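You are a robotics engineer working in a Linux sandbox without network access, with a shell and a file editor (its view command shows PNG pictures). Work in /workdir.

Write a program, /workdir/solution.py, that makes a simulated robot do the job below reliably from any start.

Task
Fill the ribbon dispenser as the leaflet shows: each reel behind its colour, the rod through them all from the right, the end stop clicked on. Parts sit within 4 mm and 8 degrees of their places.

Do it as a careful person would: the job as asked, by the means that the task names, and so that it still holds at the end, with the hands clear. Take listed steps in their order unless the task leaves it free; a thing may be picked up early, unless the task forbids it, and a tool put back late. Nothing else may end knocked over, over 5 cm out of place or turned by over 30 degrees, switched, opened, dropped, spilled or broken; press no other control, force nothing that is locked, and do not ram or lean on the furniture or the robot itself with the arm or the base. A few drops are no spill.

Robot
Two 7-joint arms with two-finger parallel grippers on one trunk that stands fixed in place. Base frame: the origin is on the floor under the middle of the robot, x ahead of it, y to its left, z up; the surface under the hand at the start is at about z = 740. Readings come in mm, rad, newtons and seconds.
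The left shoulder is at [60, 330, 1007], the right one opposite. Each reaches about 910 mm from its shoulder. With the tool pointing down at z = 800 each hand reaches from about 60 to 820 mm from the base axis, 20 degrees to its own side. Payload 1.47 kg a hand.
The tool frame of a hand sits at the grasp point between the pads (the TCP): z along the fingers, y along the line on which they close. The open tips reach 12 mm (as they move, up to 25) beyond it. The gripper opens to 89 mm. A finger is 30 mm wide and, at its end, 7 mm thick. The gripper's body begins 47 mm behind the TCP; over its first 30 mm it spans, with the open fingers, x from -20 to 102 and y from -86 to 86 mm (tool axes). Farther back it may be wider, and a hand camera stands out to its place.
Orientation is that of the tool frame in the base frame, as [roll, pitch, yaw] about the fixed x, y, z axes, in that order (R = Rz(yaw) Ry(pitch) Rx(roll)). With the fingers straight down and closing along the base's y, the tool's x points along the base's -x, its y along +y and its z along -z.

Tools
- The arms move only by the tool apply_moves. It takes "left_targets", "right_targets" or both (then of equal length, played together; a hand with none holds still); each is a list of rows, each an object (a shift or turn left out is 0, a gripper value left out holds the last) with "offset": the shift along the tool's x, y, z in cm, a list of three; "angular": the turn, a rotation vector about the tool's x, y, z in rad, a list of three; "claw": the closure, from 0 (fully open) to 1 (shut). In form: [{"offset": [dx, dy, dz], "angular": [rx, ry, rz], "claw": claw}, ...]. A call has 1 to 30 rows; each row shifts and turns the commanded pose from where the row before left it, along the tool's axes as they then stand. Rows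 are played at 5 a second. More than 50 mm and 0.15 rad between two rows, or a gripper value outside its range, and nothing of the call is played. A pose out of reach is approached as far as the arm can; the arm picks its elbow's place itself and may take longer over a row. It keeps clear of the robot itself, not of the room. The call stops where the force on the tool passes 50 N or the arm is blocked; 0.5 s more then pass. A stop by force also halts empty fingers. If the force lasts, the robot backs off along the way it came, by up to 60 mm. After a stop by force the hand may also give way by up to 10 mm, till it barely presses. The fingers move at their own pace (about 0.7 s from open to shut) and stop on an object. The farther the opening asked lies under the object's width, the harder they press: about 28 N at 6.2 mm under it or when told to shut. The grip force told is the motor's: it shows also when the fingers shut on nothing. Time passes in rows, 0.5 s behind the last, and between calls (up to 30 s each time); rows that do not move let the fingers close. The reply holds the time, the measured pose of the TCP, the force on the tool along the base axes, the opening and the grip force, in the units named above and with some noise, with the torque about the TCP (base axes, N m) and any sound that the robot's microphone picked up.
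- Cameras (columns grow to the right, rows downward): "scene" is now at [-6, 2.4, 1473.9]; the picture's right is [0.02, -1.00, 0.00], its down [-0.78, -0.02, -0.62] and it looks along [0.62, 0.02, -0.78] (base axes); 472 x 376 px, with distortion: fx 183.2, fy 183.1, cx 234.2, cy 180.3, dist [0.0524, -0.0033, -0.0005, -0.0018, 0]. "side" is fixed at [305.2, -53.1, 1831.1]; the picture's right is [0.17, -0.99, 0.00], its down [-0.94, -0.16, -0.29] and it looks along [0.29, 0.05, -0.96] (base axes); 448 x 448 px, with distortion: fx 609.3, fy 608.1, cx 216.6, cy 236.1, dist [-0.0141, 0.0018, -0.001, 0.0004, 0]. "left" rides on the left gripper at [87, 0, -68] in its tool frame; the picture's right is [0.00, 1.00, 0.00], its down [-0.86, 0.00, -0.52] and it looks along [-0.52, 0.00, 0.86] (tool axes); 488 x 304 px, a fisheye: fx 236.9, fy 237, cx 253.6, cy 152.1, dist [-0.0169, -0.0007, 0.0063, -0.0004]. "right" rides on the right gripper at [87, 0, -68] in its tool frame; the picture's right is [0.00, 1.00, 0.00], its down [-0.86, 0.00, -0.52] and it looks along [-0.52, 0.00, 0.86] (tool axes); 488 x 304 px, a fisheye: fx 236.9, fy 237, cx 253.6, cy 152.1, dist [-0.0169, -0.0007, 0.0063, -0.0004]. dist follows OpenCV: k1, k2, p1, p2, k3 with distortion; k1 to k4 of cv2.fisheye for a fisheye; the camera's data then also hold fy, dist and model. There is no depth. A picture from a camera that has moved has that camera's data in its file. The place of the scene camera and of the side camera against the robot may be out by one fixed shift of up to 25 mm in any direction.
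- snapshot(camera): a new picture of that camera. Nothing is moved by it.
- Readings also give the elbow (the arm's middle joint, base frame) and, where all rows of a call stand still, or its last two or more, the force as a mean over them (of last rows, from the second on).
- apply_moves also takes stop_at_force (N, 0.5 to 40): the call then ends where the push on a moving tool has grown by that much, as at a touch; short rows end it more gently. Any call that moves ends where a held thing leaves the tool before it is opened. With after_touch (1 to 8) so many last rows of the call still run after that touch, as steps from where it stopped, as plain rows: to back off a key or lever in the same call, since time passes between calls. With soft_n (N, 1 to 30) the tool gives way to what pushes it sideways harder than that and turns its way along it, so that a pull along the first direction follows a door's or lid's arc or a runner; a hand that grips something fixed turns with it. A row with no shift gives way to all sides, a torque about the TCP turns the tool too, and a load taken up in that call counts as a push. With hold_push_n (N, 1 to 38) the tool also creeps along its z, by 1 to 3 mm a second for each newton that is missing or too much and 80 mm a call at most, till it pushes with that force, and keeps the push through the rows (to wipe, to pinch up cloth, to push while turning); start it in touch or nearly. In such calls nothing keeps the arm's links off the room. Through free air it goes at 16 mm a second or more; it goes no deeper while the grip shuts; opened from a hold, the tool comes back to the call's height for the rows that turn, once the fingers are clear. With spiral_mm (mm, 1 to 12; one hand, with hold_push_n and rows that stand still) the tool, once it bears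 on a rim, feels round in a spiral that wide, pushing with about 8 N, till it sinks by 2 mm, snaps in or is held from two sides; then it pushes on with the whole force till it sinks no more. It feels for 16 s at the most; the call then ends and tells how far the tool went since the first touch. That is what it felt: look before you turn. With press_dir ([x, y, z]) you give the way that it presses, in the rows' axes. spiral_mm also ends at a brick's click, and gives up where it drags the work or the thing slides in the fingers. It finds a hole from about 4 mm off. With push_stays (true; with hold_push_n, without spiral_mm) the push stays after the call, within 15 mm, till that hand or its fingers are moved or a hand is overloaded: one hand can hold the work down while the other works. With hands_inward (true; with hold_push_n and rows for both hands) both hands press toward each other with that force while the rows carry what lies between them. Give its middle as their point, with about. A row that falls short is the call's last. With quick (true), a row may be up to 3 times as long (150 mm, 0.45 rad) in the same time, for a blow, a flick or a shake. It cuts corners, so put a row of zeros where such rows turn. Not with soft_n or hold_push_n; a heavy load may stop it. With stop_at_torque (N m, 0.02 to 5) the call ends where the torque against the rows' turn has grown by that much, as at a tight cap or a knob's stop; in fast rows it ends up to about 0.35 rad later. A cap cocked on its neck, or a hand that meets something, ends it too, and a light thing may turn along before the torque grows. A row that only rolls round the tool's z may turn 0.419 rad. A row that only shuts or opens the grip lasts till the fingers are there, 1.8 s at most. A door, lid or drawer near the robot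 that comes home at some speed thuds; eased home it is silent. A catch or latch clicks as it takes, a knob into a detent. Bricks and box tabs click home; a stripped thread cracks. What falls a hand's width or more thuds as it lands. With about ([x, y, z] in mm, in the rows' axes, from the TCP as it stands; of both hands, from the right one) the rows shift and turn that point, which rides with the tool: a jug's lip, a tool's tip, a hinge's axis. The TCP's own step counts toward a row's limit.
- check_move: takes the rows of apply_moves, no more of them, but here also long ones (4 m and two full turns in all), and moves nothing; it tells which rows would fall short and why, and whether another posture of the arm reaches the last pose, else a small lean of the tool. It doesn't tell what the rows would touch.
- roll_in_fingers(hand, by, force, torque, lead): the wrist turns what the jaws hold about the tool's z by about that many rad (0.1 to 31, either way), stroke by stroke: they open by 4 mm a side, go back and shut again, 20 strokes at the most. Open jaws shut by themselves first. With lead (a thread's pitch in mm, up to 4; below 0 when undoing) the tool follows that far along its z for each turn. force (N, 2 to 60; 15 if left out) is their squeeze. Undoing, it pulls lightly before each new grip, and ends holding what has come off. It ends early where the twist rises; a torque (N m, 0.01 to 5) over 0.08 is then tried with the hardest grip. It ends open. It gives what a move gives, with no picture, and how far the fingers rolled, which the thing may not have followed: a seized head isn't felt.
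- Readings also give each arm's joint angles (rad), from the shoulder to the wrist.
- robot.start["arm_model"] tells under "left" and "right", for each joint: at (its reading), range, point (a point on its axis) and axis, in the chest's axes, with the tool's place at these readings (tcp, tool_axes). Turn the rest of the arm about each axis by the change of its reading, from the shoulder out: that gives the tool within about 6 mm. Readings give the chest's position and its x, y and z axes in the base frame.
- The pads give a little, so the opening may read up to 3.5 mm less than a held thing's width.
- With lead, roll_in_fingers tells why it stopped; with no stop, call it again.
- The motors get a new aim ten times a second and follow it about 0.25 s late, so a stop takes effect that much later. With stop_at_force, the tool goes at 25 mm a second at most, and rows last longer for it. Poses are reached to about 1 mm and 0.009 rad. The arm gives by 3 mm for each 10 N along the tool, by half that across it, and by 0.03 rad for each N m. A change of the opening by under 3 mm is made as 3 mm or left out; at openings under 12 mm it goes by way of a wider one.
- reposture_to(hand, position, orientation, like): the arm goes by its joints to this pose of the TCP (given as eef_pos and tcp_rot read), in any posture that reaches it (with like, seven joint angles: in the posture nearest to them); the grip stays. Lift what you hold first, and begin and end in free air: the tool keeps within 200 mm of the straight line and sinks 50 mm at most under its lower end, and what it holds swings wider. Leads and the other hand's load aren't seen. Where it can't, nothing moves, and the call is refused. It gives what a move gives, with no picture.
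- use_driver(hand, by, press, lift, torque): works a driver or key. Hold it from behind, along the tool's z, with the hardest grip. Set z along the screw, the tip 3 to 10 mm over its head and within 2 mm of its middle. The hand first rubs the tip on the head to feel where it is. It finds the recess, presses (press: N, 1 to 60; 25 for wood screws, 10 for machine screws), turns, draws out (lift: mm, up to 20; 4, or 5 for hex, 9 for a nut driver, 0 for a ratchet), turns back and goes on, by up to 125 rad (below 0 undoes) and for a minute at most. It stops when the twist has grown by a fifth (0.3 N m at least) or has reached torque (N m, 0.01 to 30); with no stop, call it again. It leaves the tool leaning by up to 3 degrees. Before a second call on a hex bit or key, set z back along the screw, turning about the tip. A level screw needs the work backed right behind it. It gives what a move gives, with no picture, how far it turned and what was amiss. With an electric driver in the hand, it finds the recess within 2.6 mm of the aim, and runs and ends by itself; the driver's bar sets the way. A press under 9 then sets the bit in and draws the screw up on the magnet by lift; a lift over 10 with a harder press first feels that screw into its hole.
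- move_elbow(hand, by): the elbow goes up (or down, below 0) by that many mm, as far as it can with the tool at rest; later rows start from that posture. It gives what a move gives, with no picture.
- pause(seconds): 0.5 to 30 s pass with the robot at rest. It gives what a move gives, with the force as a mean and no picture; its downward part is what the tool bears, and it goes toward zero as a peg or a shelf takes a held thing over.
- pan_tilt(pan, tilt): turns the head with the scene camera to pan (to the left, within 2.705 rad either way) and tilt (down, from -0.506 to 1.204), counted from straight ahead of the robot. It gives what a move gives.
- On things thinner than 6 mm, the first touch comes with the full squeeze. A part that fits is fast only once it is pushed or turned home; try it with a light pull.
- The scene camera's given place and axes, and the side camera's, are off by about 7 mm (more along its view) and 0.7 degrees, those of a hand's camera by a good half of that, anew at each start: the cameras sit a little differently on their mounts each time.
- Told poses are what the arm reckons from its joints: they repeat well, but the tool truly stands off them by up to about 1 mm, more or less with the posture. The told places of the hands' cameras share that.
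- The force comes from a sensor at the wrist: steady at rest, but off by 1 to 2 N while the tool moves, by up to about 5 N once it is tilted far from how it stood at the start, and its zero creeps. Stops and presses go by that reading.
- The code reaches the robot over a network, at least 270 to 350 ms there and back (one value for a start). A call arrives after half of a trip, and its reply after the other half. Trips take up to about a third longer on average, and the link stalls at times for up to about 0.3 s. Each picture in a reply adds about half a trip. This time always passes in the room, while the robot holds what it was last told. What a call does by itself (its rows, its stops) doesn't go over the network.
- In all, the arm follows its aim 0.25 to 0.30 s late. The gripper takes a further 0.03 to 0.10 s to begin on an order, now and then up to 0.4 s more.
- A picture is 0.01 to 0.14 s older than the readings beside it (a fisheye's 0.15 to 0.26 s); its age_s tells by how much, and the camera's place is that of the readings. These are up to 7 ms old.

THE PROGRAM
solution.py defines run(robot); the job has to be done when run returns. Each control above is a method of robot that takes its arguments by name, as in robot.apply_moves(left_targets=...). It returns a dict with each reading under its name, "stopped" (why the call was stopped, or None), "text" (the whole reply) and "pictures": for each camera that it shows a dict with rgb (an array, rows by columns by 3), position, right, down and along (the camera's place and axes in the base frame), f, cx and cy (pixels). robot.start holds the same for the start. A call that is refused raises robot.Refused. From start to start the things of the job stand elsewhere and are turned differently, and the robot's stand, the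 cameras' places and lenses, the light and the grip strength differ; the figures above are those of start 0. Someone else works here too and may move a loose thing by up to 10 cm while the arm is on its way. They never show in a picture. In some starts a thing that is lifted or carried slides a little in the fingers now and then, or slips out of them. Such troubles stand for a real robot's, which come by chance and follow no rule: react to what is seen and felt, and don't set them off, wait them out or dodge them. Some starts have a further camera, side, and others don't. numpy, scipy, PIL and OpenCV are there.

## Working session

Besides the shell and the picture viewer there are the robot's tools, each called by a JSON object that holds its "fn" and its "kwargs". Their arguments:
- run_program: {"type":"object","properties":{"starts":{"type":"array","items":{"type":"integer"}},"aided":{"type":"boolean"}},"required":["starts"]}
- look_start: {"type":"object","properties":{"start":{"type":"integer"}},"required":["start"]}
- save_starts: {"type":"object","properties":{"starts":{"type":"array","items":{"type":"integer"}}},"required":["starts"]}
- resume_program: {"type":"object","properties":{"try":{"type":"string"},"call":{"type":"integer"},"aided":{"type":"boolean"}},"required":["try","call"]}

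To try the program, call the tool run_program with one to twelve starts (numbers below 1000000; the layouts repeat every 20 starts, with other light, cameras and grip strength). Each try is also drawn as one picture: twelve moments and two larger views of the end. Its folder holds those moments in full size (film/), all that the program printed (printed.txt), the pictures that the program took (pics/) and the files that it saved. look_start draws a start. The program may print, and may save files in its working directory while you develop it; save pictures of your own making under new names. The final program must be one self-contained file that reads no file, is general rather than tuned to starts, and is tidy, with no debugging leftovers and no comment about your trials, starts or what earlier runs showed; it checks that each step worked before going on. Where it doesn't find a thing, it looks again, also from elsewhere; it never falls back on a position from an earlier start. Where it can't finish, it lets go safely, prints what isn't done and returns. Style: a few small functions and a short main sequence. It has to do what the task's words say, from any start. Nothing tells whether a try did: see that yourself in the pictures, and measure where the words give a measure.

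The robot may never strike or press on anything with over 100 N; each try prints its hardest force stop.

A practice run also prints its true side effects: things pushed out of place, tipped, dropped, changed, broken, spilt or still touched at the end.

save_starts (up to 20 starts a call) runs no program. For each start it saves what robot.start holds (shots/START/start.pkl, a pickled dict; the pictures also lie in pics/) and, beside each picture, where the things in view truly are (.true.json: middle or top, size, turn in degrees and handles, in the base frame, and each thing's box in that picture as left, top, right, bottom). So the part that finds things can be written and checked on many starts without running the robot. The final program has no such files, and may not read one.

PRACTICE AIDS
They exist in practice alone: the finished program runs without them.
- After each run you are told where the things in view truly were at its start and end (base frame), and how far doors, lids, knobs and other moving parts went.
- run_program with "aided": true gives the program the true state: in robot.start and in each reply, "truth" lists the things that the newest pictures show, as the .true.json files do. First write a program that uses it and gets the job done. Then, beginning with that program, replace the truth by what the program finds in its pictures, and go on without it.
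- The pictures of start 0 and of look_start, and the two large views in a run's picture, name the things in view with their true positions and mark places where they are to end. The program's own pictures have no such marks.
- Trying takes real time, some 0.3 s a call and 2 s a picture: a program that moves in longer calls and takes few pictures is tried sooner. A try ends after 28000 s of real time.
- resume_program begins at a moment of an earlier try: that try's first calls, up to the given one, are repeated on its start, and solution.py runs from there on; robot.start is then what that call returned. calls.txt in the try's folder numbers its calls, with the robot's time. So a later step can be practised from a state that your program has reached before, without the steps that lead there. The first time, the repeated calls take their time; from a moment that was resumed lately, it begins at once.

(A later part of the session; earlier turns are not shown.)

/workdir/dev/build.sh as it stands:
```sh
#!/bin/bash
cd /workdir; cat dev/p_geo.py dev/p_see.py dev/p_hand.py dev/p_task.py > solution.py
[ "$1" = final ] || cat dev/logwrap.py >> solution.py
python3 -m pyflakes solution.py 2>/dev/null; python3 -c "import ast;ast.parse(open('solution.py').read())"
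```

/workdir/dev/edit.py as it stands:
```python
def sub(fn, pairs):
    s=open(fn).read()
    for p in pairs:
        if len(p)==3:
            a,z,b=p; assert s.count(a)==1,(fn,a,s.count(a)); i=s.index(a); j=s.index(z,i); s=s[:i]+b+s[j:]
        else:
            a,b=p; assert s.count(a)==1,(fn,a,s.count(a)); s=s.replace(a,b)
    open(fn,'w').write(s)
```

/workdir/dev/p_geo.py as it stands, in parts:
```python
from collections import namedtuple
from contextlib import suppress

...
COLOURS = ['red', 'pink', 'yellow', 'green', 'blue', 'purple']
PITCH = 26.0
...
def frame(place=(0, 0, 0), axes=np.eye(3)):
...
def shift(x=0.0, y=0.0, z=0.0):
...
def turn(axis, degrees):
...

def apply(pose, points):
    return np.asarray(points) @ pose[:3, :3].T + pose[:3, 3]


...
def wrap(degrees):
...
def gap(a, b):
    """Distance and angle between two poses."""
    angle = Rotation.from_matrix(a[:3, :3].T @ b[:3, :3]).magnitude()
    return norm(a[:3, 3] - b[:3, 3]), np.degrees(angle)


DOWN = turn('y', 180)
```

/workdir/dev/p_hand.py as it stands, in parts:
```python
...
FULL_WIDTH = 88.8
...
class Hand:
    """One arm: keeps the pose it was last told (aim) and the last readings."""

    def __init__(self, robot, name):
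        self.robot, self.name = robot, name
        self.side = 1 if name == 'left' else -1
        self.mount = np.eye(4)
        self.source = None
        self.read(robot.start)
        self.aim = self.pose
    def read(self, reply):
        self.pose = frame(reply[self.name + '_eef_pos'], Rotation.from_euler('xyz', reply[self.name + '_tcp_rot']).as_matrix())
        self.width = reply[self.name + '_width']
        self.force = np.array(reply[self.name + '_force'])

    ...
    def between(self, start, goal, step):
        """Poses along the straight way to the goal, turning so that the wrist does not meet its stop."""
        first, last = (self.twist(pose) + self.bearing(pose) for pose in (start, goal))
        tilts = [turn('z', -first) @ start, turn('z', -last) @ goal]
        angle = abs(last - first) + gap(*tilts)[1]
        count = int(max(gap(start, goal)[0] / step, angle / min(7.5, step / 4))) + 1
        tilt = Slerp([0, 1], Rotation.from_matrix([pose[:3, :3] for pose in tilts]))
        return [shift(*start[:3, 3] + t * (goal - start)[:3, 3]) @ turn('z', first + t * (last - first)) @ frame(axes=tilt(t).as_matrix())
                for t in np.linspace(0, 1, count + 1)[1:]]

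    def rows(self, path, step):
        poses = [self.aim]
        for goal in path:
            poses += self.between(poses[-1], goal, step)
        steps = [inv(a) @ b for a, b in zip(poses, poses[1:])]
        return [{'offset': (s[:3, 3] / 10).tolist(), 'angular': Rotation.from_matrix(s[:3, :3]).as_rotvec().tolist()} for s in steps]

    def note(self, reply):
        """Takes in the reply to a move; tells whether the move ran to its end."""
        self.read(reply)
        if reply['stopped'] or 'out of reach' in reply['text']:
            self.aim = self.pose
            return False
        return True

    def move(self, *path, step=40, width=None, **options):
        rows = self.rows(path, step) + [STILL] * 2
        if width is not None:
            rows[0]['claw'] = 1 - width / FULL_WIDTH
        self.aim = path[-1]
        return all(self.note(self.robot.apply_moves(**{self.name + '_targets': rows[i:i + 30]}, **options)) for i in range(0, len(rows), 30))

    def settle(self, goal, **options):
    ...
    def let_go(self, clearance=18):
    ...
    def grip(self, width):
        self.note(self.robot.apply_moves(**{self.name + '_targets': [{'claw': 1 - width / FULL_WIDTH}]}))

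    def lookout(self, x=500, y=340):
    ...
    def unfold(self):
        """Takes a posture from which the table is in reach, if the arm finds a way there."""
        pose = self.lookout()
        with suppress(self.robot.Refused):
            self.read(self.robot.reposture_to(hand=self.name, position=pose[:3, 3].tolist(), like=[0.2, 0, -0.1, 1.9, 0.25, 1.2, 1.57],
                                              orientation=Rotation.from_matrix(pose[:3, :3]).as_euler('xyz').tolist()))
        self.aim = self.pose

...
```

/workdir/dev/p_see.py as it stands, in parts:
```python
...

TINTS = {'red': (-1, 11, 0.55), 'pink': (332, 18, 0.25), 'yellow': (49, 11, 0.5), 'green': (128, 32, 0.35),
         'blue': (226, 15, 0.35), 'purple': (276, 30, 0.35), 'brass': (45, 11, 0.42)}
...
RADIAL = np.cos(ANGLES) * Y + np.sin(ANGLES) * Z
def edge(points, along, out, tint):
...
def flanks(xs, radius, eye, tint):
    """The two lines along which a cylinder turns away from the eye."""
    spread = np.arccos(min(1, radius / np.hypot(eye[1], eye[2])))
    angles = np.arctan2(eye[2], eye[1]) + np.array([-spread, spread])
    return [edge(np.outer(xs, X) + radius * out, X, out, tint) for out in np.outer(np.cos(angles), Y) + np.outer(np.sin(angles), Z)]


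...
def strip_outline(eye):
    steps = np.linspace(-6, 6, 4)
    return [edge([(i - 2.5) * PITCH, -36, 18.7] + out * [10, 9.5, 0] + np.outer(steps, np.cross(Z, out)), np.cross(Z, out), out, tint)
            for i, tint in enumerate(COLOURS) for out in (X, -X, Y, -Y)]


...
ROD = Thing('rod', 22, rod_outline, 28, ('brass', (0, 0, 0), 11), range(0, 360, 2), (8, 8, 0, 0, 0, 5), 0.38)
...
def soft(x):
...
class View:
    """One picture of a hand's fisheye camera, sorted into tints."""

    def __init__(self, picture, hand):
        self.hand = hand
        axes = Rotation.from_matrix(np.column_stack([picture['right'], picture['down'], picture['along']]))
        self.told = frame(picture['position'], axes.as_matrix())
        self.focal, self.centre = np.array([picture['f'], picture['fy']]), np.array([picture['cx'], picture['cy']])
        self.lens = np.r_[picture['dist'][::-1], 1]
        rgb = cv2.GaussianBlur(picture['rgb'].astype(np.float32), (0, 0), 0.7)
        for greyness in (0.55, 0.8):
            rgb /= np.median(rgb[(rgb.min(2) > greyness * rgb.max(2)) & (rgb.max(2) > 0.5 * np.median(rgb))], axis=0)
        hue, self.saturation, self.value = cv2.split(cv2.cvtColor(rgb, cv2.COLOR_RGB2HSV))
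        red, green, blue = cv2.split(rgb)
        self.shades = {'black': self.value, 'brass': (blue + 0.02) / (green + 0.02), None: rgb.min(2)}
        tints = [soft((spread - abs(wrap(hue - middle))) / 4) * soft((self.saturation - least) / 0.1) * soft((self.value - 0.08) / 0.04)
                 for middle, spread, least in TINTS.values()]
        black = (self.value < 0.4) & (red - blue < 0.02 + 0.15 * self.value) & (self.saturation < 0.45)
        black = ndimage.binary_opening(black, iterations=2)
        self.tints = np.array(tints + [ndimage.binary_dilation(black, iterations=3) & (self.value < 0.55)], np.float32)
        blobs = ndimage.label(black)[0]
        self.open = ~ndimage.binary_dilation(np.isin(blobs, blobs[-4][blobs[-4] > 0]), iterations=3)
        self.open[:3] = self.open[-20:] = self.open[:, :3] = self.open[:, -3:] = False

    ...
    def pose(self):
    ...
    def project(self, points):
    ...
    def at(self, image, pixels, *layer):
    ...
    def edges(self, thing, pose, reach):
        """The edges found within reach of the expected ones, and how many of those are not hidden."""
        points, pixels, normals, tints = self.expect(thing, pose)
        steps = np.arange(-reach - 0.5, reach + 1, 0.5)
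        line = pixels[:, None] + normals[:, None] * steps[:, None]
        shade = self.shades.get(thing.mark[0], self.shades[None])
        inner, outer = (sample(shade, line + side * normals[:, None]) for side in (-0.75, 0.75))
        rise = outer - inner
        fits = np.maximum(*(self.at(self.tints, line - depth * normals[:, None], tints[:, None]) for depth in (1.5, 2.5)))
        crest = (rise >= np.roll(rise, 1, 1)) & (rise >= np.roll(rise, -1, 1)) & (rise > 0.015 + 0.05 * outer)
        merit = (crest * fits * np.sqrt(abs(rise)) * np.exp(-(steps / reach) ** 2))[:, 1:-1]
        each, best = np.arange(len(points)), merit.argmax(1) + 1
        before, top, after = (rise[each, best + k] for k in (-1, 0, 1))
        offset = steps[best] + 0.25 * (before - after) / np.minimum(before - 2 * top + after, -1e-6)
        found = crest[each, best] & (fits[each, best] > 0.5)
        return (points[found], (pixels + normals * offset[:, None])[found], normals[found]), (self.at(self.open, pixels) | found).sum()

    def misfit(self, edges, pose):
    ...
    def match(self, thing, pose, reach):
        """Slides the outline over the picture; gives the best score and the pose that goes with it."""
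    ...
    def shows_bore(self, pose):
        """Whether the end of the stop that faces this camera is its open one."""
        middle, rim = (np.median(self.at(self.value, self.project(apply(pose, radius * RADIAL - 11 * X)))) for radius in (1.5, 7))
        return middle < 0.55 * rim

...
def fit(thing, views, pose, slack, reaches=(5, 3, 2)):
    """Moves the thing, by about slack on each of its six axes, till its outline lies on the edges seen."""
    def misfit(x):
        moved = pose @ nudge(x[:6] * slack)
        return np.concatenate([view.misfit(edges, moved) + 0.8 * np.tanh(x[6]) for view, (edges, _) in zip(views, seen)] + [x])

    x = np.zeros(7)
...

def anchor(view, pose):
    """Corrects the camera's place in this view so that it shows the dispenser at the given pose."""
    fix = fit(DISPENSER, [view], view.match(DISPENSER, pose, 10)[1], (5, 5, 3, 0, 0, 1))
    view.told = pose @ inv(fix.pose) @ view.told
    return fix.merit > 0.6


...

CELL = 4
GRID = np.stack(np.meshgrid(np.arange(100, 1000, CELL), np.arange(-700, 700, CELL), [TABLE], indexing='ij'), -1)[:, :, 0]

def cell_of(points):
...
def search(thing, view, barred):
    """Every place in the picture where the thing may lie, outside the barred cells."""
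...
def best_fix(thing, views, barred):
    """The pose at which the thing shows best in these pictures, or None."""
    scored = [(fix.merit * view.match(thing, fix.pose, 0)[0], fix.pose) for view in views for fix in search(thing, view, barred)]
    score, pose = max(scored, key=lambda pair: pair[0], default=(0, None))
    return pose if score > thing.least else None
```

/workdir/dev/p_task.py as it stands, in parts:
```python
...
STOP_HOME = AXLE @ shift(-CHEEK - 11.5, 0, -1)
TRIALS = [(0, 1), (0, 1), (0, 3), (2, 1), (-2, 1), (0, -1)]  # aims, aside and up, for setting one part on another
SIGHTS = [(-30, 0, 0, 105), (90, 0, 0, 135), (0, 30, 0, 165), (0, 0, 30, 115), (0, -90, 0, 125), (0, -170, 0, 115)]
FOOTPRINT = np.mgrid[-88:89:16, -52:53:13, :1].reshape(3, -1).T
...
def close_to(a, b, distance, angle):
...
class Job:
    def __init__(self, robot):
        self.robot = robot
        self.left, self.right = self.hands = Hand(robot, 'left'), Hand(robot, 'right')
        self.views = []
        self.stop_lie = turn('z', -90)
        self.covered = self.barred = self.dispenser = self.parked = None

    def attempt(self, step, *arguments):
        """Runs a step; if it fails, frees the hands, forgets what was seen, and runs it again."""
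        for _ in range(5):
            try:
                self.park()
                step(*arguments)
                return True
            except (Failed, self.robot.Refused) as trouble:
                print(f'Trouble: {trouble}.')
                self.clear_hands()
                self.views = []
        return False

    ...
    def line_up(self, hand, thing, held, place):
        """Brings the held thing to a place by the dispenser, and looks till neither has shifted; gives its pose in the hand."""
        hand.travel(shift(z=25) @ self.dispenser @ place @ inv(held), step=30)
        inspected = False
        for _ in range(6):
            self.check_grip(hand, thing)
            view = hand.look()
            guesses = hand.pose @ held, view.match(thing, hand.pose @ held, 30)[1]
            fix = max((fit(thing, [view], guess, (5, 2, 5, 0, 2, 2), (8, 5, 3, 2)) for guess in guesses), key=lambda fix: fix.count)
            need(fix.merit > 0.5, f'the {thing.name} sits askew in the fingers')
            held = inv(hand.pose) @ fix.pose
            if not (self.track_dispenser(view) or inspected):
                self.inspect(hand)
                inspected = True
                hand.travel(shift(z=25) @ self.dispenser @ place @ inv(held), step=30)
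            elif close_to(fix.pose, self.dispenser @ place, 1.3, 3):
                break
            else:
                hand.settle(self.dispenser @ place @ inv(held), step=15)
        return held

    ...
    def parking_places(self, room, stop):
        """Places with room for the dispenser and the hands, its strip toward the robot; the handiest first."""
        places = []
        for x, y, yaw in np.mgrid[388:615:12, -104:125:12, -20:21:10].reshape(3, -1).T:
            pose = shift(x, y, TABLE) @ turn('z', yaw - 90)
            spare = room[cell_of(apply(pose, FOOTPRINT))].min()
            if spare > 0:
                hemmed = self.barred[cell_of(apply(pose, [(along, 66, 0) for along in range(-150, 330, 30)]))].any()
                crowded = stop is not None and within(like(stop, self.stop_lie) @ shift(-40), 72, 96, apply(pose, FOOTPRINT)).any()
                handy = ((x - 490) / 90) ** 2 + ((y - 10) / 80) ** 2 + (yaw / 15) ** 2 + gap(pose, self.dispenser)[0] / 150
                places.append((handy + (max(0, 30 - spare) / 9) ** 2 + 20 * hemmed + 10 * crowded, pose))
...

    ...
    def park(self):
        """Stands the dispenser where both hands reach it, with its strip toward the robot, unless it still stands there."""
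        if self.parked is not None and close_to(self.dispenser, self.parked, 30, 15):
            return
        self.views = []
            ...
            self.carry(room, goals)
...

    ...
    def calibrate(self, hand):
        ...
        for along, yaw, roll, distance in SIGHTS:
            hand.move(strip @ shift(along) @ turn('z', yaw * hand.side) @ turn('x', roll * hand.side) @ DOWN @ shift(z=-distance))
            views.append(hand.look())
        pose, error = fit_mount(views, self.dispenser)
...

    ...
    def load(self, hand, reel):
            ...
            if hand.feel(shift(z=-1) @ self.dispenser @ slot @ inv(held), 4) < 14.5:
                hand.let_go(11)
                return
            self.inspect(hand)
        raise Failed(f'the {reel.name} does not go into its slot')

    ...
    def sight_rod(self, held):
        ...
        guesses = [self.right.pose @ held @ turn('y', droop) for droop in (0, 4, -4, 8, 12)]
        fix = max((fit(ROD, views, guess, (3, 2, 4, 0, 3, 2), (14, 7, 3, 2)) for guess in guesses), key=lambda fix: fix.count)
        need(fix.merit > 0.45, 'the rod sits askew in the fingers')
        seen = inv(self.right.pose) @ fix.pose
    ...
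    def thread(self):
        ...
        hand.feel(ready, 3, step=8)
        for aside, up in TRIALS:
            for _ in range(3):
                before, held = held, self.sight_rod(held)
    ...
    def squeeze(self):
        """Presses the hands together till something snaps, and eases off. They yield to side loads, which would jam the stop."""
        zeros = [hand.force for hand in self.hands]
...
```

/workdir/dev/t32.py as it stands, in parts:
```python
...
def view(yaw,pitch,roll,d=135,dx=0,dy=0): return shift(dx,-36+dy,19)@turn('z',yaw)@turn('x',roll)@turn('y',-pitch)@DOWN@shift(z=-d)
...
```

```bash
cd /workdir/dev; python3 - <<'EOF'
from edit import sub
sub('p_geo.py',[
("from collections import namedtuple\n",'''"""Fills the ribbon dispenser: six reels behind their colours, the rod from the right, the end stop clicked on.

Things are found in the hand cameras' pictures by fitting their outlines. Poses are 4 x 4 matrices, in mm and degrees.
The dispenser's frame has x along the axle toward the purple end, y away from the colour strip, z up from the table.
"""
from collections import namedtuple
'''),
("def apply(pose, points):",'''def rotation(pose):
    return Rotation.from_matrix(pose[:3, :3])


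def apply(pose, points):'''),
("    angle = Rotation.from_matrix(a[:3, :3].T @ b[:3, :3]).magnitude()\n    return norm(a[:3, 3] - b[:3, 3]), np.degrees(angle)\n",
 "    return norm(a[:3, 3] - b[:3, 3]), np.degrees(rotation(inv(a) @ b).magnitude())\n"),
])
sub('p_hand.py',[
("STILL = ","ELBOW_UP = [0.2, 0, -0.1, 1.9, 0.25, 1.2, 1.57]\nSTILL = "),
('''    """One arm: keeps the pose it was last told (aim) and the last readings."""''',
 '''    """One arm: its last readings, the pose it was last told (aim), and where it took what it holds (source)."""'''),
("        self.pose = frame(reply[self.name + '_eef_pos'], Rotation.from_euler('xyz', reply[self.name + '_tcp_rot']).as_matrix())\n",
 "        axes = Rotation.from_euler('xyz', reply[self.name + '_tcp_rot']).as_matrix()\n        self.pose = frame(reply[self.name + '_eef_pos'], axes)\n"),
("        return [shift(*start[:3, 3] + t * (goal - start)[:3, 3]) @ turn('z', first + t * (last - first)) @ frame(axes=tilt(t).as_matrix())\n                for t in np.linspace(0, 1, count + 1)[1:]]\n",
 "        return [shift(*start[:3, 3] + t * (goal - start)[:3, 3]) @ turn('z', first + t * (last - first))\n                @ frame(axes=tilt(t).as_matrix()) for t in np.linspace(0, 1, count + 1)[1:]]\n"),
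("        return [{'offset': (s[:3, 3] / 10).tolist(), 'angular': Rotation.from_matrix(s[:3, :3]).as_rotvec().tolist()} for s in steps]\n",
 "        return [{'offset': (each[:3, 3] / 10).tolist(), 'angular': rotation(each).as_rotvec().tolist()} for each in steps]\n"),
('''    def note(self, reply):
        """Takes in the reply to a move; tells whether the move ran to its end."""
''','''    def play(self, rows, **options):
        """Plays the rows; tells whether they ran to their end."""
        reply = self.robot.apply_moves(**{self.name + '_targets': rows}, **options)
'''),
("        return all(self.note(self.robot.apply_moves(**{self.name + '_targets': rows[i:i + 30]}, **options)) for i in range(0, len(rows), 30))\n",
 "        return all(self.play(rows[i:i + 30], **options) for i in range(0, len(rows), 30))\n"),
("        self.note(self.robot.apply_moves(**{self.name + '_targets': [{'claw': 1 - width / FULL_WIDTH}]}))\n",
 "        self.play([{'claw': 1 - width / FULL_WIDTH}])\n"),
("like=[0.2, 0, -0.1, 1.9, 0.25, 1.2, 1.57],\n                                              orientation=Rotation.from_matrix(pose[:3, :3]).as_euler('xyz').tolist()))",
 "like=ELBOW_UP,\n                                              orientation=rotation(pose).as_euler('xyz').tolist()))"),
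])
sub('p_see.py',[
("TINTS = {","# hue, its spread, and the least saturation\nTINTS = {"),
("    return [edge(np.outer(xs, X) + radius * out, X, out, tint) for out in np.outer(np.cos(angles), Y) + np.outer(np.sin(angles), Z)]\n",
 "    outs = np.outer(np.cos(angles), Y) + np.outer(np.sin(angles), Z)\n    return [edge(np.outer(xs, X) + radius * out, X, out, tint) for out in outs]\n"),
("    return [edge([(i - 2.5) * PITCH, -36, 18.7] + out * [10, 9.5, 0] + np.outer(steps, np.cross(Z, out)), np.cross(Z, out), out, tint)\n            for i, tint in enumerate(COLOURS) for out in (X, -X, Y, -Y)]\n",
 "    return [edge([(i - 2.5) * PITCH, -36, 18.7] + out * [10, 9.5, 0] + np.outer(steps, along), along, out, tint)\n            for i, tint in enumerate(COLOURS) for out, along in ((X, Y), (-X, -Y), (Y, -X), (-Y, X))]\n"),
("        tints = [soft((spread - abs(wrap(hue - middle))) / 4) * soft((self.saturation - least) / 0.1) * soft((self.value - 0.08) / 0.04)\n",
 "        lit = soft((self.value - 0.08) / 0.04)\n        tints = [soft((spread - abs(wrap(hue - middle))) / 4) * soft((self.saturation - least) / 0.1) * lit\n"),
('''    """One picture of a hand's fisheye camera, sorted into tints."""''','''    """One picture of a hand's fisheye camera, sorted into tints; open marks the pixels that the fingers do not hide."""'''),
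("        return (points[found], (pixels + normals * offset[:, None])[found], normals[found]), (self.at(self.open, pixels) | found).sum()\n",
 "        shown = (self.at(self.open, pixels) | found).sum()\n        return (points[found], (pixels + normals * offset[:, None])[found], normals[found]), shown\n"),
("        middle, rim = (np.median(self.at(self.value, self.project(apply(pose, radius * RADIAL - 11 * X)))) for radius in (1.5, 7))\n",
 "        rings = (self.project(apply(pose, radius * RADIAL - 11 * X)) for radius in (1.5, 7))\n        middle, rim = (np.median(self.at(self.value, pixels)) for pixels in rings)\n"),
("        return np.concatenate([view.misfit(edges, moved) + 0.8 * np.tanh(x[6]) for view, (edges, _) in zip(views, seen)] + [x])\n",
 "        bleed = 0.8 * np.tanh(x[6])\n        return np.concatenate([view.misfit(edges, moved) + bleed for view, (edges, _) in zip(views, seen)] + [x])\n"),
("    scored = [(fix.merit * view.match(thing, fix.pose, 0)[0], fix.pose) for view in views for fix in search(thing, view, barred)]\n",
 "    scored = [(fix.merit * view.match(thing, fix.pose, 0)[0], fix.pose)\n              for view in views for fix in search(thing, view, barred)]\n"),
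("CELL = 4\n","# ---------------------------------------------------------------- the table\n\nCELL = 4\n"),
])
sub('p_task.py',[
("TRIALS = [(0, 1), (0, 1), (0, 3), (2, 1), (-2, 1), (0, -1)]  # aims, aside and up, for setting one part on another\n",
 "AIMS = [(0, 1), (0, 1), (0, 3), (2, 1), (-2, 1), (0, -1)]  # offsets, aside and up, for setting one part on another\n"),
("        for aside, up in TRIALS:\n            for _","        for aside, up in AIMS:\n            for _"),
("        for aside, up in TRIALS:\n            self.inspect","        for aside, up in AIMS:\n            self.inspect"),
("        self.covered = self.barred = self.dispenser = self.parked = None\n","        self.covered = self.barred = self.dispenser = self.parked = None\n        self.empty = True\n"),
("except (Failed, self.robot.Refused) as","except (Failed, ValueError, self.robot.Refused) as"),
('''"""Stands the dispenser where both hands reach it, with its strip toward the robot, unless it still stands there."""
        if self.parked is not None and close_to(self.dispenser, self.parked, 30, 15):
''','''"""Stands the empty dispenser where both hands reach it, its strip toward the robot, unless it still stands there."""
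        if not self.empty or (self.parked is not None and close_to(self.dispenser, self.parked, 30, 15)):
'''),
("                hand.let_go(11)\n","                hand.let_go(11)\n                self.empty = False\n"),
('''"""Brings the held thing to a place by the dispenser, and looks till neither has shifted; gives its pose in the hand."""''',
 '''"""Brings the held thing to a place by the dispenser, and looks till neither shifts; gives its pose in the hand."""'''),
("            fix = max((fit(thing, [view], guess, (5, 2, 5, 0, 2, 2), (8, 5, 3, 2)) for guess in guesses), key=lambda fix: fix.count)\n",
 "            fix = best_fit(thing, [view], guesses, (5, 2, 5, 0, 2, 2), (8, 5, 3, 2))\n"),
("        fix = max((fit(ROD, views, guess, (3, 2, 4, 0, 3, 2), (14, 7, 3, 2)) for guess in guesses), key=lambda fix: fix.count)\n",
 "        fix = best_fit(ROD, views, guesses, (3, 2, 4, 0, 3, 2), (14, 7, 3, 2))\n"),
("            spare = room[cell_of(apply(pose, FOOTPRINT))].min()\n","            base = apply(pose, FOOTPRINT)\n            spare = room[cell_of(base)].min()\n"),
("72, 96, apply(pose, FOOTPRINT)).any()","72, 96, base).any()"),
("            hand.move(strip @ shift(along) @ turn('z', yaw * hand.side) @ turn('x', roll * hand.side) @ DOWN @ shift(z=-distance))\n",
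 "            slant = turn('z', yaw * hand.side) @ turn('x', roll * hand.side)\n            hand.move(strip @ shift(along) @ slant @ shift(z=distance) @ DOWN)\n"),
('''"""Presses the hands together till something snaps, and eases off. They yield to side loads, which would jam the stop."""''',
 '''"""Presses the hands together till something snaps, then eases off; they yield to side loads, which jam the stop."""'''),
])
sub('p_see.py',[("def anchor(view, pose):",'''def best_fit(thing, views, guesses, slack, reaches):
    return max((fit(thing, views, guess, slack, reaches) for guess in guesses), key=lambda fix: fix.count)


def anchor(view, pose):''')])
EOF
cd ..; dev/build.sh final; wc -l solution.py; awk 'length>126{print FNR": "$0}' solution.py; grep -n "self.note\|\.note(" solution.py; python3 - <<'EOF'
import importlib.util,numpy as np
def load(p,cut=False):
    s=open(p).read().split('# ---- dev harness')[0]; g={}; exec(s,g); return g
a=load('/workdir/solution.py'); b=load('/workdir/runs/022_start84/solution.py')
e=np.array([10,-100,150.])
print(abs(np.vstack(a['strip_outline'](e))-np.vstack(b['strip_outline'](e))).max(), abs(np.vstack(a['rod_outline'](e))-np.vstack(b['rod_outline'](e))).max())
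print(abs(a['DOWN']@a['shift'](z=-100)-a['shift'](z=100)@a['DOWN']).max())
p=a['turn']('z',33)@a['shift'](1,2,3); q=a['turn']('x',12)@a['shift'](5,2,3); print(a['gap'](p,q),b['gap'](p,q))
EOF
```

```text
933 solution.py
0.0 0.0
1.2246467991473532e-14
(np.float64(5.336912361225864), np.float64(35.057013697412636)) (np.float64(5.336912361225864), np.float64(35.057013697412636))
```

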